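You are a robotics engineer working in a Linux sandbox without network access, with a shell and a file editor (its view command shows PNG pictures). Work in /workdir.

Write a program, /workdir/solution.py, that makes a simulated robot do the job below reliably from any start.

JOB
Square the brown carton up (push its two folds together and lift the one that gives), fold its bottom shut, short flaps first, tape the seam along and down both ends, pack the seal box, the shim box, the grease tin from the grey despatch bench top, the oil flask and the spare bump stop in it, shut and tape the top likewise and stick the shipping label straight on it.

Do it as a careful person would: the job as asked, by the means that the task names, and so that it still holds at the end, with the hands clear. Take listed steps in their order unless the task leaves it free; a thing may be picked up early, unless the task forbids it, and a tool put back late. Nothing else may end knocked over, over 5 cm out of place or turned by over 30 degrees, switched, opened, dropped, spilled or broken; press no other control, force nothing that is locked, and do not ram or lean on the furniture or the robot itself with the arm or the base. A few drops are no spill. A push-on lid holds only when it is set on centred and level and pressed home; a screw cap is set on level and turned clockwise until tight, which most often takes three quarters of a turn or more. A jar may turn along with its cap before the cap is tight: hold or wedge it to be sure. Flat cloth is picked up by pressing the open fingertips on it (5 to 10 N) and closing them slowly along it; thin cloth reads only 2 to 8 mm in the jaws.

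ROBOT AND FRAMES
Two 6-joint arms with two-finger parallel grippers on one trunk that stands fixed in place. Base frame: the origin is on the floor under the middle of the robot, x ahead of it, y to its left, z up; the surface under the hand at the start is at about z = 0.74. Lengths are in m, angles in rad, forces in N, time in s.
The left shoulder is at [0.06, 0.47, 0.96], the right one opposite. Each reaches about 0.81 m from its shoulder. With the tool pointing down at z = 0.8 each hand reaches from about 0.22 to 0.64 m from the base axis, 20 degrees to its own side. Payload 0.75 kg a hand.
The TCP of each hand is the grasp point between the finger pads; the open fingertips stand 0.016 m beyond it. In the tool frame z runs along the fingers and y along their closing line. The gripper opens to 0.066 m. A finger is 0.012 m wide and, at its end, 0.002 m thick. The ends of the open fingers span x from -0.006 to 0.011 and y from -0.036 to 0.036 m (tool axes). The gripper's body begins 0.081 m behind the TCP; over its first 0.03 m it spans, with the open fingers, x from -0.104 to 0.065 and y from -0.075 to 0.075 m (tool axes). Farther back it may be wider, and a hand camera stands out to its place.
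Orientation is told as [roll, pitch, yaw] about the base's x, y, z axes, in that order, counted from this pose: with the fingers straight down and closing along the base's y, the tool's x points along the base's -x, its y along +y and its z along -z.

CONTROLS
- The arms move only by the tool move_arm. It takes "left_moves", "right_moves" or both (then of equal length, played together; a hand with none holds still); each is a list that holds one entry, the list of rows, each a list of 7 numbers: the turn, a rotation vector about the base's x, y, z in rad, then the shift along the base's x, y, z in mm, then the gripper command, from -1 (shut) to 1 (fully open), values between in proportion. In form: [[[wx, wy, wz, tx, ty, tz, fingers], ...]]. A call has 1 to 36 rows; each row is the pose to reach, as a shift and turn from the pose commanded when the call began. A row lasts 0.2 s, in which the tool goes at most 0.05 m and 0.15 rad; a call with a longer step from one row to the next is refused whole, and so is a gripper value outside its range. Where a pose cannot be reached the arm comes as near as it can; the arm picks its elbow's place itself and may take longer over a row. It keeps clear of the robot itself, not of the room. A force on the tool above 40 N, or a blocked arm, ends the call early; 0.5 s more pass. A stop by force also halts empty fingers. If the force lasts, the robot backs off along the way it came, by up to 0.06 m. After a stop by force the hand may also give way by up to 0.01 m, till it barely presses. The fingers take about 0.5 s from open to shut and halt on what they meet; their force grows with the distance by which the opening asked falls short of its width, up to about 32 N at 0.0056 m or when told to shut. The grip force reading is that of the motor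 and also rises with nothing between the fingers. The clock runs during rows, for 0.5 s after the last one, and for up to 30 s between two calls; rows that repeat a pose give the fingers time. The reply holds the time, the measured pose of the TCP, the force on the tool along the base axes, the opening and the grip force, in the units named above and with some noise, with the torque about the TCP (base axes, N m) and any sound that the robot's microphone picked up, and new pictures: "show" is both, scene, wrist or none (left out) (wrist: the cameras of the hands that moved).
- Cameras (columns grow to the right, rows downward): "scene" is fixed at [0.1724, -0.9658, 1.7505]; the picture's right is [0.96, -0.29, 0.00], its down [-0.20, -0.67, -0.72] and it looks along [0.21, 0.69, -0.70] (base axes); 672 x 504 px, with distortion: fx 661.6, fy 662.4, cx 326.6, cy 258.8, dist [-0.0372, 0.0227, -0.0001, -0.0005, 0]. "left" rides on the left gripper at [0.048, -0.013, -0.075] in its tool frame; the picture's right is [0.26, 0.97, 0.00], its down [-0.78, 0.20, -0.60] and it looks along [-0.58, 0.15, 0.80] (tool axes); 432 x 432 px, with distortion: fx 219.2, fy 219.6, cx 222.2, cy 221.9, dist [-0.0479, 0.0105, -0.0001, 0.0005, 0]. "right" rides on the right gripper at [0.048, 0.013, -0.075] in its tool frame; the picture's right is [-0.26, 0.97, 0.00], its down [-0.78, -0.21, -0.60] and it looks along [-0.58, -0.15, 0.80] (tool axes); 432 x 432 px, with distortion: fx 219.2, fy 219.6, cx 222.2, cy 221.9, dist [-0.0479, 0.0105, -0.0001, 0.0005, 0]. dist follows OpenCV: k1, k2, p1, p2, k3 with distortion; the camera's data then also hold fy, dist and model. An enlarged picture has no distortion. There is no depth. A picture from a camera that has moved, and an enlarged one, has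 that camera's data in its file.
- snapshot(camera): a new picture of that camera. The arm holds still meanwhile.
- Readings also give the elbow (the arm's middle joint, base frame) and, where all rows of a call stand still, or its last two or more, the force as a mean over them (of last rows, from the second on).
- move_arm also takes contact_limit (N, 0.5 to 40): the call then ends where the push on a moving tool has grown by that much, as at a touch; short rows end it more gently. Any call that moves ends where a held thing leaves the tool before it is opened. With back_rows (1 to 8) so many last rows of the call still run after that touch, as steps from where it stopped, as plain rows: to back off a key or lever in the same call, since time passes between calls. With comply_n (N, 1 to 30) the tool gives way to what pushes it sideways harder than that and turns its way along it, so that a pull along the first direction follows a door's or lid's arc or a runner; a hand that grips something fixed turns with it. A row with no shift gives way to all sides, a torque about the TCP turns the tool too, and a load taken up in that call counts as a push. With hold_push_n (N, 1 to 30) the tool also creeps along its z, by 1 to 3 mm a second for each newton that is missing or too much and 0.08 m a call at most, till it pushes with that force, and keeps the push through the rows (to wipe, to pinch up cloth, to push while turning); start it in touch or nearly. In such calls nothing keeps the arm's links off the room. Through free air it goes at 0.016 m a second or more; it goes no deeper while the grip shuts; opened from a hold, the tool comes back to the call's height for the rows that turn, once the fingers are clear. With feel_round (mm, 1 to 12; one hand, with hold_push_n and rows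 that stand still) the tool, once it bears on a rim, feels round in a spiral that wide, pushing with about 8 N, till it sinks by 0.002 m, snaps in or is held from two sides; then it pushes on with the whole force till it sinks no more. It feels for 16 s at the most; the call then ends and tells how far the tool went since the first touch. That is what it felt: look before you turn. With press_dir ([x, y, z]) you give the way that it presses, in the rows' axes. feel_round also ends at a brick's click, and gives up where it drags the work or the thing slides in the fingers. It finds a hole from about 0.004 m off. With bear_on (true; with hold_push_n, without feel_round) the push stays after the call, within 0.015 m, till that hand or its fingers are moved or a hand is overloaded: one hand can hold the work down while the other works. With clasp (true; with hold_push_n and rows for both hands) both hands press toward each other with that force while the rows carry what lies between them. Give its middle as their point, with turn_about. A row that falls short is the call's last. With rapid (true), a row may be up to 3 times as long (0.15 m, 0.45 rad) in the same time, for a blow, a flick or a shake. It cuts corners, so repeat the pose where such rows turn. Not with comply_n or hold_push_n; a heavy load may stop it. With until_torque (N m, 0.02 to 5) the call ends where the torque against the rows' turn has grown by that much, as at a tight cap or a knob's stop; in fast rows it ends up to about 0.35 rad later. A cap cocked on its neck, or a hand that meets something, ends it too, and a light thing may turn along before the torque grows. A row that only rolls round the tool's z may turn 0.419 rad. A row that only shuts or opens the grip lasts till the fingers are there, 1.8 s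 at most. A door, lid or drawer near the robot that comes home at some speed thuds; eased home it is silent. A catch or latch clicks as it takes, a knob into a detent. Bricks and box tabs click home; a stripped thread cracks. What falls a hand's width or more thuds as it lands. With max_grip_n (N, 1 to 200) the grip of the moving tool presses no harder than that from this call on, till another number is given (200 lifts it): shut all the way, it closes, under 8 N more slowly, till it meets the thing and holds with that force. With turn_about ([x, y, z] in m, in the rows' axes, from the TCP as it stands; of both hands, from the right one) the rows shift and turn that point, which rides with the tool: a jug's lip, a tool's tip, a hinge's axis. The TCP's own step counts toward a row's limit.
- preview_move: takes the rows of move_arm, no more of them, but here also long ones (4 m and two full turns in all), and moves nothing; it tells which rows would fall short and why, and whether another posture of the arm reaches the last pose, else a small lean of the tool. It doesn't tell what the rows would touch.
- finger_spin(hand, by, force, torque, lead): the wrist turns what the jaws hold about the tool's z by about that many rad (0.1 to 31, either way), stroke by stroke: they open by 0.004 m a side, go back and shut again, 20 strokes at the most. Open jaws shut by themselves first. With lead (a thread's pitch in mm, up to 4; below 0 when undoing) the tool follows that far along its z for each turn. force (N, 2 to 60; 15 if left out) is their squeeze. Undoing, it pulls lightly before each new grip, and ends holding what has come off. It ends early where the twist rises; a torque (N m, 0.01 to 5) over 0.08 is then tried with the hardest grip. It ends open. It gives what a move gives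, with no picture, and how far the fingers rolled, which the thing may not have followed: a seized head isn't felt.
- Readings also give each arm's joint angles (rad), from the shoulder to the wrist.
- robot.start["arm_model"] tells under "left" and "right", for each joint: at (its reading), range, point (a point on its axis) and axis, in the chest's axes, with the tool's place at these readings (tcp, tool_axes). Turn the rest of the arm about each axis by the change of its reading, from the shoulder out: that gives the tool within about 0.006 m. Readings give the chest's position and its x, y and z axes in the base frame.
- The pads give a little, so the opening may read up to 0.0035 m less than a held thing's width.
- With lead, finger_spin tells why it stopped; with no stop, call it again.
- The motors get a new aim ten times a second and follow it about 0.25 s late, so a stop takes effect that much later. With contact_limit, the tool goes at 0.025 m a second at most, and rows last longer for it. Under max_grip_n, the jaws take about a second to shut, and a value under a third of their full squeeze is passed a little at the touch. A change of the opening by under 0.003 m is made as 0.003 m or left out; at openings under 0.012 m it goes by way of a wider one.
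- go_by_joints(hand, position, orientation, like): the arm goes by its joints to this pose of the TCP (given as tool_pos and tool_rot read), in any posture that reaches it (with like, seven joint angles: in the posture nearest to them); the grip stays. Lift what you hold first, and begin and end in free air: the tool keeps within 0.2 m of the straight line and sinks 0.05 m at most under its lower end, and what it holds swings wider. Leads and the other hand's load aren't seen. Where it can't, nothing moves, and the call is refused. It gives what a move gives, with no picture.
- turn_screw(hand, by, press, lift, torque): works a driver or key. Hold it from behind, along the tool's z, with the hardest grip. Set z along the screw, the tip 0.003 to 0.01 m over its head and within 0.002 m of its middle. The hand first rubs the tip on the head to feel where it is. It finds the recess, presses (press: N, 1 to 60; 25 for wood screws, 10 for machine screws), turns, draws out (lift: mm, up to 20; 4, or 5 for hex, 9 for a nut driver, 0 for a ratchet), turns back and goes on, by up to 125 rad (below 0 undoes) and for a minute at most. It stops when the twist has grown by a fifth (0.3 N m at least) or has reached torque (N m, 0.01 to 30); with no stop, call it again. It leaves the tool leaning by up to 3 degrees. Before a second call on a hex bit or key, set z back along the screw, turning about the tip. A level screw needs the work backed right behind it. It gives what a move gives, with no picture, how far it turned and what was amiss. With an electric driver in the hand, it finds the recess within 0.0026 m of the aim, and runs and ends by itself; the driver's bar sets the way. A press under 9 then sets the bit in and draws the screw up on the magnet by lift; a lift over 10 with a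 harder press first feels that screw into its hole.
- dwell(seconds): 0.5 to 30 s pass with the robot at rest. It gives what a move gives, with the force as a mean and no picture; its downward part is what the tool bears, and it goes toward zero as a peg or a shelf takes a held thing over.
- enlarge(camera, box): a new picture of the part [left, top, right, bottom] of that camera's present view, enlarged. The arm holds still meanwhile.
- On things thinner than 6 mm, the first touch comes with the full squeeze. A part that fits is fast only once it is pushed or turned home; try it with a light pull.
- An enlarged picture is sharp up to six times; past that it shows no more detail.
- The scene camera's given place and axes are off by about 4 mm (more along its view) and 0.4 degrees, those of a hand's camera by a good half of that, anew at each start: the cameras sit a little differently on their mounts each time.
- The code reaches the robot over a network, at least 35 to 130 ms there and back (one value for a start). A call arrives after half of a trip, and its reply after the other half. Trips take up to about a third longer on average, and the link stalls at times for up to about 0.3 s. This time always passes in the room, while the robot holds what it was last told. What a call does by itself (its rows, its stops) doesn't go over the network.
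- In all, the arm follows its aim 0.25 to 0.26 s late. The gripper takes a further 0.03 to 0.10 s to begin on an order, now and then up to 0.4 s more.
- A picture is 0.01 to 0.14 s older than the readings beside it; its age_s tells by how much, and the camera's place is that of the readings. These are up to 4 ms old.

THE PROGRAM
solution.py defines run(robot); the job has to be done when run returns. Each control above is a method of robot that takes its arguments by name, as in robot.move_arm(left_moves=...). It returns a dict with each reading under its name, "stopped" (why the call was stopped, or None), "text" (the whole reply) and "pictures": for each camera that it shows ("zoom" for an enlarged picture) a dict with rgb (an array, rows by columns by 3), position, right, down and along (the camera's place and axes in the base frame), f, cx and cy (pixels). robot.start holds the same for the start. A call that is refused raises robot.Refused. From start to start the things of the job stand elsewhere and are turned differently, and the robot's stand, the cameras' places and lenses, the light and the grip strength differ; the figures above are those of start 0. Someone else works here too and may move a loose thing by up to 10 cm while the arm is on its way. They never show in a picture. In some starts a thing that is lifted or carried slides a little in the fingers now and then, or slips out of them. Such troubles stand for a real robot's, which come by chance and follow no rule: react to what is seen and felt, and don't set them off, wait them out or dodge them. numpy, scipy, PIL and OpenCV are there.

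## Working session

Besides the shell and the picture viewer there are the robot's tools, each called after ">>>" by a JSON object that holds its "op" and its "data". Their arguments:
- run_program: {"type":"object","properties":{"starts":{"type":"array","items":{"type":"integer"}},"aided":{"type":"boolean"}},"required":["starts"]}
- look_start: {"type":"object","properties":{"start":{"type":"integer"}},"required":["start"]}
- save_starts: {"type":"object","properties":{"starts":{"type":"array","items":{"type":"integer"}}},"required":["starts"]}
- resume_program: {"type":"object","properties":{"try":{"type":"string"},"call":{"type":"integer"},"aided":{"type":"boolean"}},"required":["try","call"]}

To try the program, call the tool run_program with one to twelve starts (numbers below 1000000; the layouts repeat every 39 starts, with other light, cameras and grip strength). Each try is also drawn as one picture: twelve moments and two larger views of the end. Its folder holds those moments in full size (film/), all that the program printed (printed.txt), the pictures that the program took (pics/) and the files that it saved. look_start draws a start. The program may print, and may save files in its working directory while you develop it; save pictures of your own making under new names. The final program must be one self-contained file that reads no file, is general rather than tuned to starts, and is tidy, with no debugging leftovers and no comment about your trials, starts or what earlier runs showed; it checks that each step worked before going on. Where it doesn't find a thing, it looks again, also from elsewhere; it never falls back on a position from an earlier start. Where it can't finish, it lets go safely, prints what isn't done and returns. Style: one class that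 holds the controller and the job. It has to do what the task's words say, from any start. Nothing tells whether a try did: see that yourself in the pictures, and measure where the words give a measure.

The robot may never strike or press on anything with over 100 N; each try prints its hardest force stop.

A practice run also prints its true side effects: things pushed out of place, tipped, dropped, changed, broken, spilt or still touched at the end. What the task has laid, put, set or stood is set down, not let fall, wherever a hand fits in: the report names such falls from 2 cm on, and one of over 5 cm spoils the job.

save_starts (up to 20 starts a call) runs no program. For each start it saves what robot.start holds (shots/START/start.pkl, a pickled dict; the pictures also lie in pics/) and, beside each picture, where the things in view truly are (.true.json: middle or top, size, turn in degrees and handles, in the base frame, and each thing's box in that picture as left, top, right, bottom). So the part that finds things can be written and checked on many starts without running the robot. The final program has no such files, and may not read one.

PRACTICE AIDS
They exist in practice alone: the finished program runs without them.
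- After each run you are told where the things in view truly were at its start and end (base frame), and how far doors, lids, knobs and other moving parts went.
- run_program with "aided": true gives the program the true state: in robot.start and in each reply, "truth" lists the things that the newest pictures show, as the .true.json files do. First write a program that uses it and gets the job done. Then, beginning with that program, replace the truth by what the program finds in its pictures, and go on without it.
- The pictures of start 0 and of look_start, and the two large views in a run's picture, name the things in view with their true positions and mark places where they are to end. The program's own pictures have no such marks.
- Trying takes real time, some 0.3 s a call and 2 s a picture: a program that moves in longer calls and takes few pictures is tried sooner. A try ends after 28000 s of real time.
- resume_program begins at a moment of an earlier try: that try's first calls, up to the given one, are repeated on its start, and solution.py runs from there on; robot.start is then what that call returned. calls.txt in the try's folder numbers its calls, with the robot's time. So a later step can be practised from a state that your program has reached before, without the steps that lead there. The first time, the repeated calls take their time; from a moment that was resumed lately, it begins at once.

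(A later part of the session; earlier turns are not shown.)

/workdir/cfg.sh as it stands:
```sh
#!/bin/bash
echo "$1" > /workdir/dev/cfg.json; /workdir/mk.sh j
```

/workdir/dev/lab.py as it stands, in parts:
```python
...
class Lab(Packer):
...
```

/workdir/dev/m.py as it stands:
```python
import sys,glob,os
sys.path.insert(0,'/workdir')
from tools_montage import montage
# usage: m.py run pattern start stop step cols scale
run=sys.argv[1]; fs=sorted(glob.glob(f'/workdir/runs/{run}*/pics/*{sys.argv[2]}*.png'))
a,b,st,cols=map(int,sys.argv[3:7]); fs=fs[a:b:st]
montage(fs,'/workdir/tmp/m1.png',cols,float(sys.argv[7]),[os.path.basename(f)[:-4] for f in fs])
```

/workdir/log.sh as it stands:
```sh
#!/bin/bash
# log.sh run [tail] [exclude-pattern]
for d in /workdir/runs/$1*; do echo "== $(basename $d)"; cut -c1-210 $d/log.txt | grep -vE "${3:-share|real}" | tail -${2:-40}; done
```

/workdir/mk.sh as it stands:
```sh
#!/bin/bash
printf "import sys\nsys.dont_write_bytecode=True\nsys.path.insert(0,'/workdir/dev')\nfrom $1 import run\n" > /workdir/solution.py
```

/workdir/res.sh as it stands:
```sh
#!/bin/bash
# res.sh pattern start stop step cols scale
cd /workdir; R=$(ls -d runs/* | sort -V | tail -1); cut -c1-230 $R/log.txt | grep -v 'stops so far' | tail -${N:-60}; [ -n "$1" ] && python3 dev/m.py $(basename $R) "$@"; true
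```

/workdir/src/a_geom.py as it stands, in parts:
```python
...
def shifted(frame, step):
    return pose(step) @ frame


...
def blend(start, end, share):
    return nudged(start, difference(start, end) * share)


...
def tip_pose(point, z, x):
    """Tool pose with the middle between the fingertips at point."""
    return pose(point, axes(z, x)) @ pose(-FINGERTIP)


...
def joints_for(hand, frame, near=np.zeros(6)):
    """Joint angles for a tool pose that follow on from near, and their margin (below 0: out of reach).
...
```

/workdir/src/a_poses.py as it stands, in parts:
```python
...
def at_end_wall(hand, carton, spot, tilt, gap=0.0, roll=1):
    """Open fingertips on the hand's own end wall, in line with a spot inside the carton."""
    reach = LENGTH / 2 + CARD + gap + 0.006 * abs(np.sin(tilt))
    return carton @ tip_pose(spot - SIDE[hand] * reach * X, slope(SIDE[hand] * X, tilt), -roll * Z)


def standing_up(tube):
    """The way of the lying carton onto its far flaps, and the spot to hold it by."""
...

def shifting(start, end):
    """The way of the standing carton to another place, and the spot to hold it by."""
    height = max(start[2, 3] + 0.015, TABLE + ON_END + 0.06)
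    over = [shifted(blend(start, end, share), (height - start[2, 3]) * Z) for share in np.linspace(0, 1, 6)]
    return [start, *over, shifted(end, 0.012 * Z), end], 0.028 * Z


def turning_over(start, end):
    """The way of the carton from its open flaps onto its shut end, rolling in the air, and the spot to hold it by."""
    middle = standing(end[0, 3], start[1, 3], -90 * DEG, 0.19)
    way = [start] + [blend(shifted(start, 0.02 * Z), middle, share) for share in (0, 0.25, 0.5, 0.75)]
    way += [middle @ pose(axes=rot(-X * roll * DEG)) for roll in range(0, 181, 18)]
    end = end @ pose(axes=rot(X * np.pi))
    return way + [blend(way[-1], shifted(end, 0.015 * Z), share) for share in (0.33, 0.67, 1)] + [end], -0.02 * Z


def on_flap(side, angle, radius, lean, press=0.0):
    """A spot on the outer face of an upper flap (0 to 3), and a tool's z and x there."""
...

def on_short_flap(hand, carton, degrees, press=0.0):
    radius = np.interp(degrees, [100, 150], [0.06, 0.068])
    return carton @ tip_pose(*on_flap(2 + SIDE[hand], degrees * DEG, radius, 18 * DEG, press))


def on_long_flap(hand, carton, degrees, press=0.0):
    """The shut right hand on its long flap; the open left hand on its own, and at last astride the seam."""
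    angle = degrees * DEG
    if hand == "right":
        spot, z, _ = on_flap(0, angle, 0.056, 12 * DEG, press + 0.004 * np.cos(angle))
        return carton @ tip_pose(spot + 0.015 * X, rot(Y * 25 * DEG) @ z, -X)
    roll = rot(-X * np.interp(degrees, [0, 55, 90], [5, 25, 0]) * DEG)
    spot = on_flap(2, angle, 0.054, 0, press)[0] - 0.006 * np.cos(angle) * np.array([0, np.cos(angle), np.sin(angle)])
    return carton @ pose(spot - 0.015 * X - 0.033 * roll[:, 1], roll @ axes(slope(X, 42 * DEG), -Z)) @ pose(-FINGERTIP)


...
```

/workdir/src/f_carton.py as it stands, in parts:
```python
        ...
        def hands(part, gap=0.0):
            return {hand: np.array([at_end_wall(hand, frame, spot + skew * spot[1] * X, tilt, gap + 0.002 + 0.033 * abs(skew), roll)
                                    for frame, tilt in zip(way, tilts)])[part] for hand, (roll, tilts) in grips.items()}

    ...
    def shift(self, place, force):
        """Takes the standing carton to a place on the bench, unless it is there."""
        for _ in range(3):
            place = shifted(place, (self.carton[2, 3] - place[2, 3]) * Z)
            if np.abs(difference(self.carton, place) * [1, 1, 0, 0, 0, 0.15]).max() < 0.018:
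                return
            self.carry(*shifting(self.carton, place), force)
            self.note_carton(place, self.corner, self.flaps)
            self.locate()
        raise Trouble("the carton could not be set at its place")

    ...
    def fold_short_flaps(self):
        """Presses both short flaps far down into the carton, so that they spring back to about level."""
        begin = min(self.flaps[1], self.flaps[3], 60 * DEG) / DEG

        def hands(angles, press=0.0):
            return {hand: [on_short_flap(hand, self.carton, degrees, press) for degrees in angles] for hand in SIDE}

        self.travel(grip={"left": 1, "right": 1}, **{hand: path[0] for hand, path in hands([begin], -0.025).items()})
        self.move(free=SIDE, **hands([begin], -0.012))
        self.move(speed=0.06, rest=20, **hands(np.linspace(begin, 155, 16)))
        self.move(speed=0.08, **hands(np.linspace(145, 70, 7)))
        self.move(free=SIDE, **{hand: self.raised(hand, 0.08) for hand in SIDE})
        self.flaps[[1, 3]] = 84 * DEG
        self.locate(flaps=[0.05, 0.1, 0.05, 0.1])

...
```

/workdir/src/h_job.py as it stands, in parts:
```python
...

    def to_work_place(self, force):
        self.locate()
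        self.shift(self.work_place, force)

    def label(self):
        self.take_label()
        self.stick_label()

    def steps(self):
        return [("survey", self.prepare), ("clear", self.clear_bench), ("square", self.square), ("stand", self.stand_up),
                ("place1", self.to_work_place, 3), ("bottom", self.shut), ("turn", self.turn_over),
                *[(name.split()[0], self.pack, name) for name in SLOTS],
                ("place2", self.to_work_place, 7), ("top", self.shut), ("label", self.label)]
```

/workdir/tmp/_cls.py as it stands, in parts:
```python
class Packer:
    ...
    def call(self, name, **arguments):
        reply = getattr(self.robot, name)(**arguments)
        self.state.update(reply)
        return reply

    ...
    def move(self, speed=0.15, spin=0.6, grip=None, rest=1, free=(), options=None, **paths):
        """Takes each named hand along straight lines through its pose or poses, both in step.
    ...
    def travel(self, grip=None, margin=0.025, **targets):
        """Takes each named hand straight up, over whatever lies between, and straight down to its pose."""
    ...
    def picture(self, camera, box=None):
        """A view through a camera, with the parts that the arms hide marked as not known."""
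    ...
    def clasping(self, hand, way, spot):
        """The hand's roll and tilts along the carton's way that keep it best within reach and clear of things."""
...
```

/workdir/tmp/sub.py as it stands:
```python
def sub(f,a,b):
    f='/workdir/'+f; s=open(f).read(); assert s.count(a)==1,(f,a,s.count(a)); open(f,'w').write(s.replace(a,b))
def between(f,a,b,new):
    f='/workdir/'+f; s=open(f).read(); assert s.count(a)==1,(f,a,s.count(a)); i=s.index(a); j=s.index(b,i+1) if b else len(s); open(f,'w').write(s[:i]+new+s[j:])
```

```bash
cd /workdir; N=90 ./res.sh
```

```text
[203 342] locate [ 0.377 -0.054] -85 err [ 6. -5. -0. -0.] moved [0. 0. 0.] th 87/86 [ 0 -1  0  1] [0 0 0 0 0 0 0 0]
[203 342]   share 0.74
[203 342] left 1 [63. 63. 63. 63. 63. 63. 63. 63. 63.]
[203 342] right 1 [63. 63. 63. 63. 63. 63. 63. 63. 63.]
[206 351]   shift 0.2644 L [0.363 0.093 0.909] e[-0. -0.  0.] F[-5  4  3] o0.0659 R [ 0.39  -0.201  0.907] e[-1.  0. -2.] F[-3 -2  3] o0.0659
[207 352]   shift 0.2534 L [0.365 0.087 0.908] e[ 1.  2. -1.] F[-5  5  1] o0.0659 R [ 0.391 -0.195  0.908] e[ 1. -2. -1.] F[-3 -2 -2] o0.0659
[208 353]   shift 0.2503 L [0.367 0.085 0.908] e[ 3. -0. -1.] F[-6  8  3] o0.0659 R [ 0.393 -0.195  0.909] e[ 3. -2. -1.] F[-2 -5 -2] o0.0659
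[210 353] tilt 10 TRUE [ 0.374 -0.051  0.876] -84.1 z [-0.  0.  1.] th89 b[0 -0 -0 0] t[? -0 0 -0]
[210 353]       tips [-121.    8.   26.] [130.   5.  27.]
[211 355]   shift 0.2507 L [0.368 0.085 0.908] e[ 3. -0. -1.] F[-6  7  3] o0.0659 R [ 0.394 -0.195  0.909] e[ 4. -2. -1.] F[-3 -5 -2] o0.0659
[213 355] tilt 10 TRUE [ 0.374 -0.051  0.876] -84.1 z [-0.  0.  1.] th89 b[0 -0 -0 0] t[? -0 0 -0]
[213 355]       tips [-121.    7.   26.] [130.   5.  27.]
[214 357]   shift 0.2508 L [0.368 0.085 0.908] e[ 4. -0. -1.] F[-5  7  3] o0.0659 R [ 0.394 -0.195  0.909] e[ 4. -2. -0.] F[-3 -5 -3] o0.0659
[216 357] tilt 10 TRUE [ 0.375 -0.051  0.877] -84.1 z [-0.  0.  1.] th89 b[0 -0 -0 0] t[? -0 0 -0]
[216 357]       tips [-120.    7.   26.] [130.   5.  27.]
[217 359]   shift 0.2508 L [0.368 0.085 0.908] e[ 4. -0. -1.] F[-5  7  2] o0.0659 R [ 0.395 -0.195  0.909] e[ 5. -2.  0.] F[-2 -6 -2] o0.0659
[219 359] tilt 10 TRUE [ 0.375 -0.051  0.877] -84.0 z [-0.  0.  1.] th89 b[0 -0 -0 0] t[? -0 0 -0]
[219 359]       tips [-121.    7.   26.] [130.   5.  27.]
[220 361]   shift 0.3226 L [0.36  0.122 0.909] e[-0. -4. -0.] F[ 6 -4 -7] o0.0659 R [ 0.394 -0.23   0.912] e[1. 3. 3.] F[ 8  1 -5] o0.0659
[226 367] locate [ 0.38  -0.056] -84 err [ 6. -5. -0. -0.] moved [ 3. -2.  0.] th 89/89 [0 1 0 0] [0 0 0 0 0 0 0 0]
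[226 367]   share 0.72
[229 374]   shift 0.2691 L [0.366 0.089 0.915] e[ 0. -1. -0.] F[-6  4  2] o0.0659 R [ 0.394 -0.202  0.915] e[-1. -0. -1.] F[-7 -3  2] o0.0659
[230 375]   shift 0.2556 L [0.367 0.083 0.915] e[ 1.  2. -0.] F[-5  6  2] o0.0659 R [ 0.394 -0.194  0.915] e[ 1. -0.  0.] F[-7 -4  2] o0.0659
[231 377]   shift 0.2541 L [0.37  0.082 0.914] e[ 3.  0. -1.] F[-6  8  2] o0.0659 R [ 0.396 -0.194  0.915] e[ 3. -0. -0.] F[-7 -5  3] o0.0659
[233 377] tilt 35 TRUE [ 0.373 -0.052  0.876] -82.9 z [0. 0. 1.] th88 b[0 -0 -0 0] t[? -0 0 -0]
[233 377]       tips [-122.   13.   26.] [132.   6.  27.]
[234 379]   shift 0.2541 L [0.37  0.082 0.914] e[ 4.  0. -1.] F[-5  7  2] o0.0659 R [ 0.397 -0.194  0.915] e[ 4. -0. -0.] F[-7 -7  2] o0.0659
[236 379] tilt 35 TRUE [ 0.373 -0.052  0.876] -82.9 z [ 0. -0.  1.] th88 b[0 -0 -0 0] t[? -0 0 -0]
[236 379]       tips [-122.   14.   26.] [132.   7.  27.]
[237 381]   shift 0.2541 L [0.37  0.082 0.914] e[ 4. -0. -1.] F[-5  9  2] o0.0659 R [ 0.398 -0.194  0.915] e[ 4. -0. -0.] F[-6 -6  2] o0.0659
[239 381] tilt 35 TRUE [ 0.373 -0.052  0.876] -82.8 z [ 0. -0.  1.] th88 b[0 -0 -0 0] t[? -0 0 -0]
[239 381]       tips [-121.   14.   27.] [133.   7.  27.]
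[240 383]   shift 0.2540 L [0.371 0.082 0.914] e[ 4. -0. -1.] F[-5  9  2] o0.0659 R [ 0.398 -0.194  0.915] e[ 5. -0. -0.] F[-5 -7  2] o0.0659
[242 383] tilt 35 TRUE [ 0.373 -0.052  0.876] -82.4 z [-0. -0.  1.] th88 b[0 -0 -0 0] t[? -0 0 -0]
[242 383]       tips [-121.   15.   27.] [133.   7.  27.]
[243 384]   shift 0.3262 L [0.363 0.118 0.916] e[ 0. -4.  1.] F[ 6 -5 -4] o0.0659 R [ 0.398 -0.23   0.916] e[0. 4. 1.] F[ 8  3 -4] o0.0659
[248 388] locate [ 0.379 -0.057] -83 err [ 6. -5. -0. -0.] moved [-1. -1.  2.] th 88/88 [-1  1  0  1] [0 0 0 0 0 0 0 0]
[248 388]   share 0.73
[251 395]   shift 0.2711 L [0.361 0.085 0.919] e[ 1. -1.  1.] F[-6  6  1] o0.0659 R [ 0.396 -0.201  0.917] e[-1.  0. -1.] F[-7 -4  2] o0.0659
[252 396]   shift 0.2586 L [0.362 0.079 0.918] e[ 1.  1. -0.] F[-6  6  1] o0.0659 R [ 0.397 -0.194  0.918] e[ 1. -1.  0.] F[-7 -4  0] o0.0659
[253 397]   shift 0.2544 L [0.365 0.077 0.916] e[ 4. -1. -2.] F[-6  7  1] o0.0659 R [ 0.399 -0.192  0.918] e[3. 1. 0.] F[-8 -6  0] o0.0659
[255 397] tilt 50 TRUE [ 0.365 -0.055  0.876] -75.4 z [0. 0. 1.] th82 b[0 -0 -0 0] t[? -0 0 -0]
[255 397]       tips [-119.   31.   26.] [133.  -1.  28.]
[256 399]   shift 0.2453 L [0.364 0.072 0.917] e[ 3. -6. -1.] F[-6  8  0] o0.0659 R [ 0.397 -0.188  0.917] e[ 1.  5. -1.] F[-6 -5  0] o0.0659
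[258 399] tilt 50 TRUE [ 0.37  -0.054  0.876] -65.2 z [-0. -0.  1.] th72 b[0 -0 -0 0] t[? -0 0 -0]
[258 399]       tips [-109.   45.   27.] [125. -29.  27.]
```

```bash
cd /workdir; cat > tmp/t7.py <<'E'
import sys; sys.path.insert(0,'/workdir/dev')
from lab import *
def load(run,ck):
    s=Lab.__new__(Lab); s.__dict__.update(pickle.load(open(glob.glob(f'/workdir/runs/{run}*/ck_{ck}.pkl')[0],'rb'))); s.out=sys.stdout; return s
if __name__=='__main__':
  for run in('050_start21','058_start0'):
    s=load(run,'square'); way,spot=standing_up(s.carton)
    for h in SIDE:
        r,t=s.clasping(h,way,spot); print(run,h,r,np.round(np.array(t)/DEG))
        print(np.array([joints_for(h,at_end_wall(h,f,spot,k,0,r))[0]/DEG for f,k in zip(way,t)]).round(0)[:,3:].T)
    way,spot=turning_over(shifted(s.work_place,FLAP[0]*Z),s.pack_place); s.flaps=np.r_[SHUT,OPEN]
    for h in SIDE: r,t=s.clasping(h,way,spot); print('turn',h,r,np.round(np.array(t)/DEG))
E
python3 tmp/t7.py
```

```text
050_start21 left -1 [21. 21. 21. 21. 21. 21. 21. 21. 21.]
[[136. 136. 131. 121. 110.  99.  91.  86.  88.]
 [ 81.  79.  67.  58.  54.  55.  58.  62.  62.]
 [-82. -80. -57. -32.  -7.  17.  36.  52.  48.]]
050_start21 right -1 [0. 0. 0. 0. 0. 0. 0. 0. 0.]
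[[120. 120. 119. 117. 116. 115. 114. 115. 115.]
 [ 88.  86.  83.  80.  79.  79.  80.  81.  83.]
 [-86. -83. -62. -41. -23.  -7.   7.  18.  15.]]
turn left 1 [ 63.  63.  63.  63.  63.  63.  56.  49.  42.  35.  28.  21.  14.   7.   0.  -7. -14. -21. -28. -35.]
turn right 1 [ 49.  49.  42.  35.  35.  35.  28.  21.  14.   7.   7.   0.  -7.  -7.  -7.  -7. -14. -21. -28. -35.]
058_start0 left -1 [0. 0. 0. 0. 0. 0. 0. 0. 0.]
[[124. 124. 122. 120. 119. 118. 117. 118. 118.]
 [ 81.  79.  76.  74.  73.  73.  73.  75.  76.]
 [-77. -74. -54. -34. -16.  -0.  14.  26.  24.]]
058_start0 right -1 [0. 0. 0. 0. 0. 0. 0. 0. 0.]
[[102. 102. 101. 100. 100. 100.  99. 100. 100.]
 [ 87.  86.  85.  84.  84.  84.  84.  85.  85.]
 [-76. -73. -52. -32. -13.   3.  17.  29.  26.]]
turn left 1 [ 63.  63.  63.  63.  63.  56.  49.  42.  35.  28.  21.  14.   7.   0.  -7. -14. -21. -28. -35. -35.]
turn right 1 [ 63.  56.  49.  42.  42.  42.  35.  28.  21.  14.   7.   0.  -7.  -7.  -7.  -7. -14. -21. -28. -35.]
```

```bash
cd /workdir; python3 - <<'E'
import sys; sys.path.insert(0,'tmp')
from sub import *
between('src/a_poses.py','def shifting(','def turning_over(','''def sliding(start, end):
    """The way of the standing carton over the bench to another place, and the spot to hold it by."""
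    return [blend(start, end, share) for share in np.linspace(0, 1, 7)], 0.028 * Z


''')
sub('src/f_carton.py','shifting(self.carton, place)','sliding(self.carton, place)')
between('src/h_job.py','    def to_work_place(','    def label(','''    def to_work_place(self, force):
        self.shift(self.work_place, force)

''')
between('src/h_job.py','    def steps(',None,'''    def steps(self):
        return [("survey", self.prepare), ("clear", self.clear_bench), ("square", self.square), ("stand", self.stand_up),
                ("short1", self.fold_short_flaps), ("place1", self.to_work_place, 4), ("long1", self.fold_long_flaps),
                ("gun1", self.take_gun), ("sight1", self.sight_gun), ("bottom", self.run_tape), ("return1", self.return_gun),
                ("turn", self.turn_over), *[(name.split()[0], self.pack, name) for name in SLOTS],
                ("short2", self.fold_short_flaps), ("place2", self.to_work_place, 7), ("long2", self.fold_long_flaps),
                ("gun2", self.take_gun), ("sight2", self.sight_gun), ("top", self.run_tape), ("return2", self.return_gun),
                ("label", self.label)]
''')
E
./cfg.sh '{"resume":["058_start0","stand"],"stop":"return1","fatal":true,"verbose":["short1","place1","long1","gun1","bottom","return1"],"film":["fold_short_flaps","fold_long_flaps","run_tape"]}'
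```

```text
(no output)
```

>>> {"op": "resume_program", "data": {"try": "058_start0", "call": 199, "aided": true}}

```text
start 0: the program ran to its end; ended at 353 s after 6 calls; force stops 1, the hardest at 40 N; side effects: w carton left bottom is still touched; w carton right bottom is still touched; picture: runs/062_start0/film.png
truly, at the start (base frame, m): brown carton middle [0.384, -0.157, 0.742], turned -57.0 degrees; seal box middle [0.587, 0.26, 0.756], turned -176.0 degrees; brown carton inside top [0.346, -0.181, 0.828], turned -57.0 degrees; shim box middle [0.296, 0.164, 0.751], turned -44.0 degrees; grease tin middle [0.374, 0.075, 0.753], turned -70.0 degrees; oil flask middle [0.383, 0.272, 0.755], turned -150.0 degrees; spare bump stop middle [0.506, 0.104, 0.76], turned -136.0 degrees; shipping label middle [0.638, 0.106, 0.815], turned -61.0 degrees; brown carton left wall middle [0.365, -0.128, 0.749], turned to 2.0 degrees (shut 90.0, open 0.0); brown carton left bottom flap middle [0.289, -0.176, 0.749], turned to 0.0 degrees (shut 90.0, open 0.0); brown carton front bottom flap middle [0.305, -0.208, 0.742], turned to 0.0 degrees (shut 90.0, open 0.0); brown carton left top flap middle [0.44, -0.079, 0.749], turned to 0.0 degrees (shut 90.0, open 0.0); brown carton front top flap middle [0.463, -0.107, 0.742], turned to 0.0 degrees (shut 90.0, open 0.0); brown carton back wall middle [0.475, -0.3, 0.752], turned to 178.0 degrees (shut 90.0, open 0.0); brown carton back bottom flap middle [0.396, -0.351, 0.752], turned to 0.0 degrees (shut 90.0, open 0.0); brown carton back top flap middle [0.554, -0.25, 0.752], turned to 0.0 degrees (shut 90.0, open 0.0)
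truly, at the end (base frame, m): brown carton middle [0.286, -0.06, 0.876], turned -82.0 degrees; seal box middle [0.587, 0.26, 0.756], turned -176.0 degrees; brown carton inside top [0.372, -0.048, 0.921], turned -82.0 degrees; shim box middle [0.469, 0.244, 0.751], turned -28.0 degrees; grease tin middle [0.263, 0.217, 0.753], turned 166.0 degrees; oil flask middle [0.414, 0.345, 0.755], turned 158.0 degrees; spare bump stop middle [0.529, 0.364, 0.76], turned -122.0 degrees; shipping label middle [0.638, 0.106, 0.815], turned -61.0 degrees; brown carton right bottom flap middle [0.386, -0.143, 0.89], turned to 140.5 degrees (shut 90.0, open 0.0); brown carton left bottom flap middle [0.36, 0.029, 0.922], turned to 91.0 degrees (shut 90.0, open 0.0); brown carton right wall middle [0.389, -0.17, 0.876], turned to 88.8 degrees (shut 90.0, open 0.0); brown carton left wall middle [0.355, 0.071, 0.876], turned to 88.8 degrees (shut 90.0, open 0.0); brown carton back bottom flap middle [0.457, -0.039, 0.97], turned to 1.3 degrees (shut 90.0, open 0.0); brown carton right top flap middle [0.389, -0.17, 0.787], turned to -0.0 degrees (shut 90.0, open 0.0); brown carton back wall middle [0.458, -0.039, 0.876], turned to 91.2 degrees (shut 90.0, open 0.0); brown carton front bottom flap middle [0.285, -0.06, 0.97], turned to -1.5 degrees (shut 90.0, open 0.0)
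truly, parts that move: brown carton left wall turns from 90 (shut) to 0 (open) degrees: 2 at the start, 2 to 88.8 on the way, 88.8 at the end; brown carton left bottom flap turns from 90 (shut) to 0 (open) degrees: 0 at the start, 0 to 91 on the way, 91 at the end; brown carton front bottom flap turns from 90 (shut) to 0 (open) degrees: 0 at the start, -1.5 to 0.1 on the way, -1.5 at the end; brown carton left top flap turns from 90 (shut) to 0 (open) degrees: 0 at the start, 0 to 0 on the way, -0 at the end; brown carton front top flap turns from 90 (shut) to 0 (open) degrees: 0 at the start, -0.9 to 0 on the way, -0.9 at the end; brown carton back wall turns from 90 (shut) to 0 (open) degrees: 178 at the start, 91.2 to 178 on the way, 91.2 at the end; brown carton back bottom flap turns from 90 (shut) to 0 (open) degrees: 0 at the start, 0 to 1.3 on the way, 1.3 at the end; brown carton back top flap turns from 90 (shut) to 0 (open) degrees: 0 at the start, 0 to 0 on the way, 0 at the end
```

```bash
cd /workdir; ./log.sh 062 120 "share|real|tips"
```

```text
== 062_start0
[202 348]   fold_short_flaps 0.2829 L [0.363 0.094 0.998] e[-0. -1.  1.] F[-7  8 -2] o0.0659 R [ 0.389 -0.202  0.996] e[-1.  1. -1.] F[-7 -5 -1] o0.0659
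[203 348]    film TRUE [ 0.37  -0.049  0.876] -84.6 z [-0. -0.  1.] th86 b[0 -0 -0 0] t[? -0 ? -0]
[204 353] text ['stopped in row 19 (left hand): the force on the tool passed its limit at 40 N (the readings are from after the stop); the commanded pose is now the measured one']
[204 353]   fold_short_flaps 0.1453 L [0.381 0.017 0.94 ] e[ 12. -18.  60.] F[ 0 -1  1] o0.0659 R [ 0.381 -0.134  0.886] e[-4. 10.  6.] F[-2  1  1] o0.0659
[205 353]    film TRUE [ 0.372 -0.05   0.876] -81.9 z [-0.  0.  1.] th89 b[-2 140 1 91] t[? -0 ? ?]
[205 353] RECOVER a move was stopped (stopped in row 19 (left hand): the force on the tool passed its limit at 40 N (the readings are from after the stop); the commanded pose is now the measured one) ['attempt'
[205 353] L [0.381 0.017 0.94 ] e[0. 0. 0.] F[ 0 -1  1] o0.0659 R [ 0.381 -0.134  0.886] e[0. 0. 0.] F[-2  1  1] o0.0659
```

```bash
cd /workdir; python3 - <<'E'
import sys; sys.path.insert(0,'tmp')
from sub import *
between('src/a_poses.py','def on_short_flap(','def on_long_flap(','''def on_short_flap(hand, carton, degrees, press=0.0):
    """The shut hand on its short flap, tilted so that its rail slips in between the long flaps."""
    radius, lean = np.interp(degrees, [100, 150], [0.058, 0.068]), np.interp(degrees, [110, 150], [18, 10]) * DEG
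    spot, z, x = on_flap(2 + SIDE[hand], degrees * DEG, radius, lean, press)
    tilt = rot(X * 25 * DEG)
    return carton @ tip_pose(spot + 0.035 * Y, tilt @ z, tilt @ x)


''')
sub('src/f_carton.py','''self.travel(grip={"left": 1, "right": 1}, **{hand: path[0] for hand, path in hands([begin], -0.025).items()})
        self.move(free=SIDE, **hands([begin], -0.012))
        self.move(speed=0.06, rest=20''','''self.travel(grip={"left": -1, "right": -1}, **{hand: path[0] for hand, path in hands([begin], -0.025).items()})
        self.move(free=SIDE, **hands([begin], -0.012))
        self.move(speed=0.06, rest=10''')
sub('src/f_carton.py','np.linspace(begin, 155, 16)','np.linspace(begin, 156, 16)')
E
./cfg.sh '{"resume":["058_start0","stand"],"stop":"return1","fatal":true,"verbose":["short1","place1","long1","gun1","bottom","return1"],"film":["fold_short_flaps","fold_long_flaps","run_tape"],"split":{"fold_short_flaps":4}}'
```

```text
(no output)
```

>>> {"op": "resume_program", "data": {"try": "058_start0", "call": 199, "aided": true}}

```text
start 0: the program ran to its end; ended at 427 s after 56 calls; force stops 1, the hardest at 40 N; side effects: w carton back bottom is still touched; w carton front bottom is still touched; picture: runs/063_start0/film.png
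truly, at the start (base frame, m): brown carton middle [0.384, -0.157, 0.742], turned -57.0 degrees; seal box middle [0.587, 0.26, 0.756], turned -176.0 degrees; brown carton inside top [0.346, -0.181, 0.828], turned -57.0 degrees; shim box middle [0.296, 0.164, 0.751], turned -44.0 degrees; grease tin middle [0.374, 0.075, 0.753], turned -70.0 degrees; oil flask middle [0.383, 0.272, 0.755], turned -150.0 degrees; spare bump stop middle [0.506, 0.104, 0.76], turned -136.0 degrees; shipping label middle [0.638, 0.106, 0.815], turned -61.0 degrees; brown carton left wall middle [0.365, -0.128, 0.749], turned to 2.0 degrees (shut 90.0, open 0.0); brown carton left bottom flap middle [0.289, -0.176, 0.749], turned to 0.0 degrees (shut 90.0, open 0.0); brown carton front bottom flap middle [0.305, -0.208, 0.742], turned to 0.0 degrees (shut 90.0, open 0.0); brown carton left top flap middle [0.44, -0.079, 0.749], turned to 0.0 degrees (shut 90.0, open 0.0); brown carton front top flap middle [0.463, -0.107, 0.742], turned to 0.0 degrees (shut 90.0, open 0.0); brown carton back wall middle [0.475, -0.3, 0.752], turned to 178.0 degrees (shut 90.0, open 0.0); brown carton back bottom flap middle [0.396, -0.351, 0.752], turned to 0.0 degrees (shut 90.0, open 0.0); brown carton back top flap middle [0.554, -0.25, 0.752], turned to 0.0 degrees (shut 90.0, open 0.0)
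truly, at the end (base frame, m): brown carton middle [0.349, -0.125, 0.876], turned -36.0 degrees; brown carton inside top [0.4, -0.054, 0.919], turned -36.0 degrees; shim box middle [0.469, 0.244, 0.751], turned -28.0 degrees; grease tin middle [0.263, 0.217, 0.753], turned 166.0 degrees; oil flask middle [0.414, 0.345, 0.755], turned 158.0 degrees; spare bump stop middle [0.529, 0.364, 0.76], turned -122.0 degrees; shipping label middle [0.638, 0.106, 0.815], turned -61.0 degrees; brown carton back bottom flap middle [0.451, 0.016, 0.966], turned to 1.9 degrees (shut 90.0, open 0.0); brown carton front bottom flap middle [0.357, -0.115, 0.968], turned to 15.0 degrees (shut 90.0, open 0.0); brown carton right bottom flap middle [0.464, -0.101, 0.928], turned to 81.1 degrees (shut 90.0, open 0.0); brown carton left bottom flap middle [0.336, -0.007, 0.929], turned to 80.2 degrees (shut 90.0, open 0.0); brown carton back wall middle [0.451, 0.015, 0.873], turned to 90.0 degrees (shut 90.0, open 0.0); brown carton right wall middle [0.498, -0.127, 0.874], turned to 90.0 degrees (shut 90.0, open 0.0); brown carton left wall middle [0.301, 0.017, 0.874], turned to 90.0 degrees (shut 90.0, open 0.0); brown carton back top flap middle [0.442, 0.004, 0.781], turned to 17.1 degrees (shut 90.0, open 0.0); brown carton front top flap middle [0.346, -0.129, 0.783], turned to -4.0 degrees (shut 90.0, open 0.0)
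truly, parts that move: brown carton left wall turns from 90 (shut) to 0 (open) degrees: 2 at the start, 2 to 90 on the way, 90 at the end; brown carton left bottom flap turns from 90 (shut) to 0 (open) degrees: 0 at the start, 0 to 141 on the way, 80.2 at the end; brown carton front bottom flap turns from 90 (shut) to 0 (open) degrees: 0 at the start, -1.6 to 15 on the way, 15 at the end; brown carton left top flap turns from 90 (shut) to 0 (open) degrees: 0 at the start, 0 to 0 on the way, 0 at the end; brown carton front top flap turns from 90 (shut) to 0 (open) degrees: 0 at the start, -4 to 1.2 on the way, -4 at the end; brown carton back wall turns from 90 (shut) to 0 (open) degrees: 178 at the start, 90 to 178 on the way, 90 at the end; brown carton back bottom flap turns from 90 (shut) to 0 (open) degrees: 0 at the start, -1.8 to 1.9 on the way, 1.9 at the end; brown carton back top flap turns from 90 (shut) to 0 (open) degrees: 0 at the start, 0 to 17.1 on the way, 17.1 at the end
```

```bash
cd /workdir; ./log.sh 063 140 "share|real|tips"
```

```text
== 063_start0
[202 348]   fold_short_flaps 0.2818 L [0.393 0.096 0.994] e[ 0. -2.  1.] F[-5  8 -2] o0.0000 R [ 0.419 -0.199  0.993] e[-0.  1. -0.] F[-6 -5 -2] o0.0000
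[203 348]    film TRUE [ 0.37  -0.049  0.876] -84.6 z [-0. -0.  1.] th86 b[0 -0 -0 0] t[? -0 ? -0]
[204 352]   fold_short_flaps 0.2142 L [0.405 0.062 0.991] e[9. 9. 1.] F[-5 11  0] o0.0000 R [ 0.423 -0.166  0.991] e[  8. -11.   1.] F[-5 -9  1] o0.0000
[205 352]    film TRUE [ 0.371 -0.048  0.876] -84.3 z [0. 0. 1.] th86 b[0 21 -0 22] t[? -0 ? ?]
[206 355]   fold_short_flaps 0.1479 L [0.409 0.029 0.961] e[9. 7. 4.] F[-4 10  3] o0.0000 R [ 0.422 -0.133  0.961] e[ 9. -9.  4.] F[ 2 -2  8] o0.0000
[207 355]    film TRUE [ 0.371 -0.048  0.876] -84.3 z [-0.  0.  1.] th87 b[-2 65 -2 63] t[? -0 ? ?]
[208 359]   fold_short_flaps 0.1288 L [0.406 0.021 0.922] e[7. 4. 4.] F[0 1 6] o0.0000 R [ 0.416 -0.122  0.922] e[ 4. -2.  4.] F[3 1 7] o0.0000
[209 359]    film TRUE [ 0.369 -0.048  0.876] -84.3 z [0. 0. 1.] th88 b[-2 107 -2 105] t[? -0 ? ?]
[210 362]   fold_short_flaps 0.1492 L [0.394 0.03  0.887] e[-3. -7.  9.] F[  8 -15   0] o0.0000 R [ 0.411 -0.13   0.887] e[-2. 10.  9.] F[ 3  8 12] o0.0000
[211 362]    film TRUE [ 0.37  -0.048  0.876] -84.3 z [-0. -0.  1.] th88 b[? 144 -2 141] t[? -0 ? -0]
[212 364]   fold_short_flaps 0.1205 L [0.398 0.016 0.928] e[-1. -1.  3.] F[  7 -12   0] o0.0000 R [ 0.411 -0.119  0.927] e[-0.  1.  2.] F[ 0  1 -7] o0.0000
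[213 364]    film TRUE [ 0.369 -0.049  0.876] -84.0 z [-0.  0.  1.] th88 b[-2 101 -2 98] t[? -0 ? ?]
[214 365]   fold_short_flaps 0.1346 L [0.398 0.023 0.962] e[-1.  0.  2.] F[ 1 -2 -6] o0.0000 R [ 0.413 -0.126  0.96 ] e[ 0. -1.  0.] F[ 0  1 -7] o0.0000
[215 365]    film TRUE [ 0.369 -0.049  0.876] -83.9 z [-0.  0.  1.] th88 b[-2 81 -2 79] t[? -0 ? ?]
[216 367]   fold_short_flaps 0.1353 L [0.399 0.023 1.043] e[-0.  0.  3.] F[ 1 -1 -5] o0.0000 R [ 0.412 -0.127  1.04 ] e[-1. -2.  1.] F[ 0  0 -6] o0.0000
[217 367]    film TRUE [ 0.369 -0.049  0.876] -83.9 z [-0.  0.  1.] th88 b[-2 81 -2 79] t[? -0 ? ?]
[221 372] locate [ 0.376 -0.054] -84 err [ 7. -5.  0. -1.] moved [-1.  0.  0.] th 87/88 [-2 88  0 85] [-2 81 -2 79  0  0  0  0]
[222 374] CK short1 222
[225 379]   carry 0.2803 L [0.363 0.091 0.92 ] e[1. 0. 0.] F[-6  6  0] o0.0659 R [ 0.389 -0.198  0.919] e[-1.  0. -1.] F[-8 -5  0] o0.0659
[226 380]   carry 0.2663 L [0.363 0.084 0.92 ] e[-0.  1.  0.] F[-5  6  0] o0.0659 R [ 0.39  -0.191  0.919] e[-0. -1. -0.] F[-6 -5  0] o0.0659
[227 384]   carry 0.2572 L [0.367 0.078 0.918] e[ 4. -5. -2.] F[-7 12  0] o0.0659 R [ 0.394 -0.187  0.918] e[ 4.  3. -1.] F[-6 -8  1] o0.0659
[228 386]   carry 0.2568 L [0.278 0.006 0.917] e[ -2. -16.  -2.] F[-6 12  0] o0.0659 R [ 0.477 -0.171  0.919] e[ 5.  3. -1.] F[-9 -9 -2] o0.0659
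[229 388]   carry 0.2569 L [ 0.266 -0.015  0.918] e[ -1. -20.  -2.] F[-5 14 -2] o0.0659 R [ 0.489 -0.161  0.918] e[ 5.  3. -1.] F[-12 -12  -2] o0.0659
[230 389]   carry 0.2934 L [0.252 0.005 0.919] e[  8. -18.  -1.] F[  3 -12  -2] o0.0659 R [ 0.502 -0.167  0.919] e[-6. 16. -1.] F[-17  -9  -3] o0.0659
[235 394] locate [ 0.361 -0.105] -36 err [ 6. -4.  0. -1.] moved [-15. -25.   2.] th 89/88 [-4 87 -1 85] [-1 81 -1 79  1  0  0  0]
[238 402]   carry 0.2740 L [ 0.24  -0.017  0.911] e[ 1. -0.  0.] F[-2  6  4] o0.0659 R [ 0.479 -0.189  0.923] e[1. 1. 3.] F[17  8  1] o0.0659
[239 403]   carry 0.2614 L [ 0.245 -0.02   0.91 ] e[-1.  1. -0.] F[-1  8  3] o0.0659 R [ 0.472 -0.187  0.919] e[ 0. -2. -0.] F[17  8  0] o0.0659
[240 407]   carry 0.2527 L [ 0.246 -0.033  0.91 ] e[  1. -11.  -1.] F[-6 12  3] o0.0659 R [ 0.469 -0.189  0.92 ] e[-2. -4.  0.] F[19  4  0] o0.0659
[241 408]   carry 0.2532 L [ 0.263 -0.01   0.909] e[  2. -12.  -1.] F[-2 -6 -6] o0.0659 R [ 0.48  -0.175  0.918] e[-2. -7. -1.] F[-10 -10  -2] o0.0659
[242 409]   carry 0.2528 L [ 0.265 -0.007  0.909] e[  2. -15.  -1.] F[-4 -4 -6] o0.0659 R [ 0.482 -0.173  0.918] e[-2. -8. -1.] F[-7 -9 -1] o0.0659
[243 410]   carry 0.2848 L [0.255 0.016 0.911] e[ 15. -11.   0.] F[ 2 -7 -6] o0.0659 R [ 0.492 -0.176  0.919] e[-15.   7.  -0.] F[-16  -8  -2] o0.0659
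[248 416] locate [ 0.379 -0.084] -36 err [ 6. -5.  0. -0.] moved [ 3. -4.  2.] th 88/88 [-3 87 -2 85] [-1 81 -1 79  1  0  0  0]
[249 418] CK place1 249
[252 423]   fold_long_flaps 0.1788 L [ 0.401 -0.012  0.997] e[-0. -0.  1.] F[-5  9 -1] o0.0659 R [ 0.333 -0.186  0.994] e[-1. -0. -1.] F[-8 -6 -2] o0.0000
[253 423]    film TRUE [ 0.373 -0.079  0.876] -36.0 z [-0.  0.  1.] th88 b[-1 81 -1 79] t[1 ? 0 ?]
[254 427] text ['stopped in row 15 (right hand): the force on the tool passed its limit at 40 N (the readings are from after the stop); the commanded pose is now the measured one']
[254 427]   fold_long_flaps 0.1364 L [ 0.442 -0.009  0.981] e[84. 62. 42.] F[ 6 -9  0] o0.0659 R [ 0.38 -0.14  0.99] e[  1. -16.  49.] F[-5 -5  2] o0.0000
[255 427]    film TRUE [ 0.4   -0.055  0.874] -36.1 z [0.01 0.01 1.  ] th90 b[15 81 2 80] t[? ? 17 ?]
[255 427] RECOVER a move was stopped (stopped in row 15 (right hand): the force on the tool passed its limit at 40 N (the readings are from after the stop); the commanded pose is now the measured one) ['attempt
[255 427] L [ 0.442 -0.009  0.981] e[0. 0. 0.] F[ 6 -9  0] o0.0659 R [ 0.38 -0.14  0.99] e[0. 0. 0.] F[-5 -5  2] o0.0000
```

```bash
cd /workdir; cat > dev/p1.py <<'E'
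def on_short(hand, carton, degrees, press=0.0):
    radius, lean = np.interp(degrees, [100, 150], [0.058, 0.066]), np.interp(degrees, [105, 150], [18, 0]) * DEG
    spot, z, x = on_flap(2 + SIDE[hand], degrees * DEG, radius, lean, press)
    tilt = rot(X * 25 * DEG)
    return carton @ tip_pose(spot + 0.035 * Y, tilt @ z, tilt @ x)
def fold_short_flaps(s):
    def hands(angles, press=0.0): return {hand: [on_short(hand, s.carton, degrees, press) for degrees in angles] for hand in SIDE}
    s.travel(grip={"left": -1, "right": -1}, **{hand: path[0] for hand, path in hands([0], -0.025).items()})
    s.move(free=SIDE, **hands([0], -0.012)); b=0
    def see(tag):
        s.picture('left'); s.picture('right'); T=s.truth; s.p(tag,[T.get(f'{w} bottom flap',{}).get('now') for w in('left','right')])
    for deep,hold in((130,0),(130,0),(130,0),(130,5),(130,10),(130,30),(130,0),(150,0),(160,0),(170,0)):
        s.move(speed=0.08, **hands(np.linspace(b, deep, 12))); see(f'deep {deep}'); 
        if deep>140: s.st()
        if hold: s.call('dwell',seconds=hold); see(f'  held {hold}')
        b=50; s.move(speed=0.1, **hands(np.linspace(deep, b, 8))); see('     rest')
    s.call('dwell',seconds=30); see('later')
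    raise KeyboardInterrupt
J.fold_short_flaps=fold_short_flaps
E
./cfg.sh '{"resume":["058_start0","stand"],"stop":"short1","fatal":true,"patch":"p1"}'
```

```text
(no output)
```

>>> {"op": "resume_program", "data": {"try": "058_start0", "call": 199, "aided": true}}

```text
start 0: the program ran to its end; ended at 471 s after 75 calls; force stops 0; side effects: none; picture: runs/064_start0/film.png
truly, at the start (base frame, m): brown carton middle [0.384, -0.157, 0.742], turned -57.0 degrees; seal box middle [0.587, 0.26, 0.756], turned -176.0 degrees; brown carton inside top [0.346, -0.181, 0.828], turned -57.0 degrees; shim box middle [0.296, 0.164, 0.751], turned -44.0 degrees; grease tin middle [0.374, 0.075, 0.753], turned -70.0 degrees; oil flask middle [0.383, 0.272, 0.755], turned -150.0 degrees; spare bump stop middle [0.506, 0.104, 0.76], turned -136.0 degrees; shipping label middle [0.638, 0.106, 0.815], turned -61.0 degrees; brown carton left wall middle [0.365, -0.128, 0.749], turned to 2.0 degrees (shut 90.0, open 0.0); brown carton left bottom flap middle [0.289, -0.176, 0.749], turned to 0.0 degrees (shut 90.0, open 0.0); brown carton front bottom flap middle [0.305, -0.208, 0.742], turned to 0.0 degrees (shut 90.0, open 0.0); brown carton left top flap middle [0.44, -0.079, 0.749], turned to 0.0 degrees (shut 90.0, open 0.0); brown carton front top flap middle [0.463, -0.107, 0.742], turned to 0.0 degrees (shut 90.0, open 0.0); brown carton back wall middle [0.475, -0.3, 0.752], turned to 178.0 degrees (shut 90.0, open 0.0); brown carton back bottom flap middle [0.396, -0.351, 0.752], turned to 0.0 degrees (shut 90.0, open 0.0); brown carton back top flap middle [0.554, -0.25, 0.752], turned to 0.0 degrees (shut 90.0, open 0.0)
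truly, at the end (base frame, m): brown carton middle [0.283, -0.057, 0.876], turned -84.0 degrees; seal box middle [0.587, 0.26, 0.756], turned -176.0 degrees; brown carton inside top [0.369, -0.048, 0.921], turned -84.0 degrees; oil flask middle [0.414, 0.345, 0.755], turned 158.0 degrees; spare bump stop middle [0.529, 0.364, 0.76], turned -122.0 degrees; shipping label middle [0.638, 0.106, 0.815], turned -61.0 degrees; brown carton right bottom flap middle [0.379, -0.129, 0.926], turned to 86.5 degrees (shut 90.0, open 0.0); brown carton left bottom flap middle [0.36, 0.028, 0.925], turned to 87.5 degrees (shut 90.0, open 0.0); brown carton back bottom flap middle [0.457, -0.044, 0.97], turned to -1.3 degrees (shut 90.0, open 0.0); brown carton left wall middle [0.357, 0.071, 0.876], turned to 88.1 degrees (shut 90.0, open 0.0); brown carton right wall middle [0.382, -0.172, 0.876], turned to 88.1 degrees (shut 90.0, open 0.0); brown carton back wall middle [0.456, -0.044, 0.876], turned to 91.9 degrees (shut 90.0, open 0.0); brown carton front bottom flap middle [0.282, -0.057, 0.97], turned to -1.4 degrees (shut 90.0, open 0.0); brown carton left top flap middle [0.357, 0.071, 0.787], turned to -0.0 degrees (shut 90.0, open 0.0); brown carton right top flap middle [0.382, -0.172, 0.787], turned to -0.0 degrees (shut 90.0, open 0.0); brown carton back top flap middle [0.456, -0.044, 0.783], turned to 0.4 degrees (shut 90.0, open 0.0)
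truly, parts that move: brown carton left wall turns from 90 (shut) to 0 (open) degrees: 2 at the start, 2 to 88.1 on the way, 88.1 at the end; brown carton left bottom flap turns from 90 (shut) to 0 (open) degrees: 0 at the start, 0 to 155.1 on the way, 87.5 at the end; brown carton front bottom flap turns from 90 (shut) to 0 (open) degrees: 0 at the start, -1.5 to 0.1 on the way, -1.4 at the end; brown carton left top flap turns from 90 (shut) to 0 (open) degrees: 0 at the start, 0 to 0 on the way, -0 at the end; brown carton front top flap turns from 90 (shut) to 0 (open) degrees: 0 at the start, 0 to 0 on the way, 0 at the end; brown carton back wall turns from 90 (shut) to 0 (open) degrees: 178 at the start, 91.9 to 178 on the way, 91.9 at the end; brown carton back bottom flap turns from 90 (shut) to 0 (open) degrees: 0 at the start, -1.5 to 0 on the way, -1.3 at the end; brown carton back top flap turns from 90 (shut) to 0 (open) degrees: 0 at the start, 0 to 0.4 on the way, 0.4 at the end
```

```bash
cd /workdir; N=90 ./res.sh
```

```text
[205 352] deep 130 [118.9, 121.5]
[208 354]      rest [61.8, 63.1]
[211 356] deep 130 [120.4, 120.5]
[214 358]      rest [65.2, 66.0]
[217 360] deep 130 [120.3, 121.1]
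[220 362]      rest [67.7, 68.3]
[223 364] deep 130 [120.6, 121.4]
[226 370]   held 5 [120.5, 121.1]
[229 372]      rest [72.2, 72.6]
[232 374] deep 130 [120.9, 120.8]
[235 385]   held 10 [120.7, 120.4]
[238 387]      rest [72.7, 72.6]
[241 389] deep 130 [120.9, 121.3]
[244 420]   held 30 [121.0, 120.6]
[247 422]      rest [73.0, 72.9]
[250 424] deep 130 [121.0, 120.4]
[253 426]      rest [73.0, 72.9]
[256 428] deep 150 [143.3, 138.3]
[256 428] L [0.396 0.027 0.889] e[-2. -4.  4.] F[-5  7  2] o0.0000 R [ 0.409 -0.129  0.887] e[-3.  4.  2.] F[-5 -5  2] o0.0000
[259 430]      rest [78.7, 77.4]
[262 433] deep 160 [150.3, 145.5]
[262 433] L [0.395 0.034 0.887] e[-2. -6.  8.] F[  6 -13   1] o0.0000 R [ 0.41  -0.136  0.882] e[-3.  6.  4.] F[1 2 4] o0.0000
[265 435]      rest [83.3, 81.5]
[268 438] deep 170 [155.1, 155.7]
[268 438] L [0.39  0.039 0.88 ] e[ -6. -11.   6.] F[  8 -20   0] o0.0000 R [ 0.406 -0.139  0.878] e[-8. 13.  4.] F[ 6 17  0] o0.0000
[271 440]      rest [87.5, 86.5]
[274 471] later [87.5, 86.5]
```

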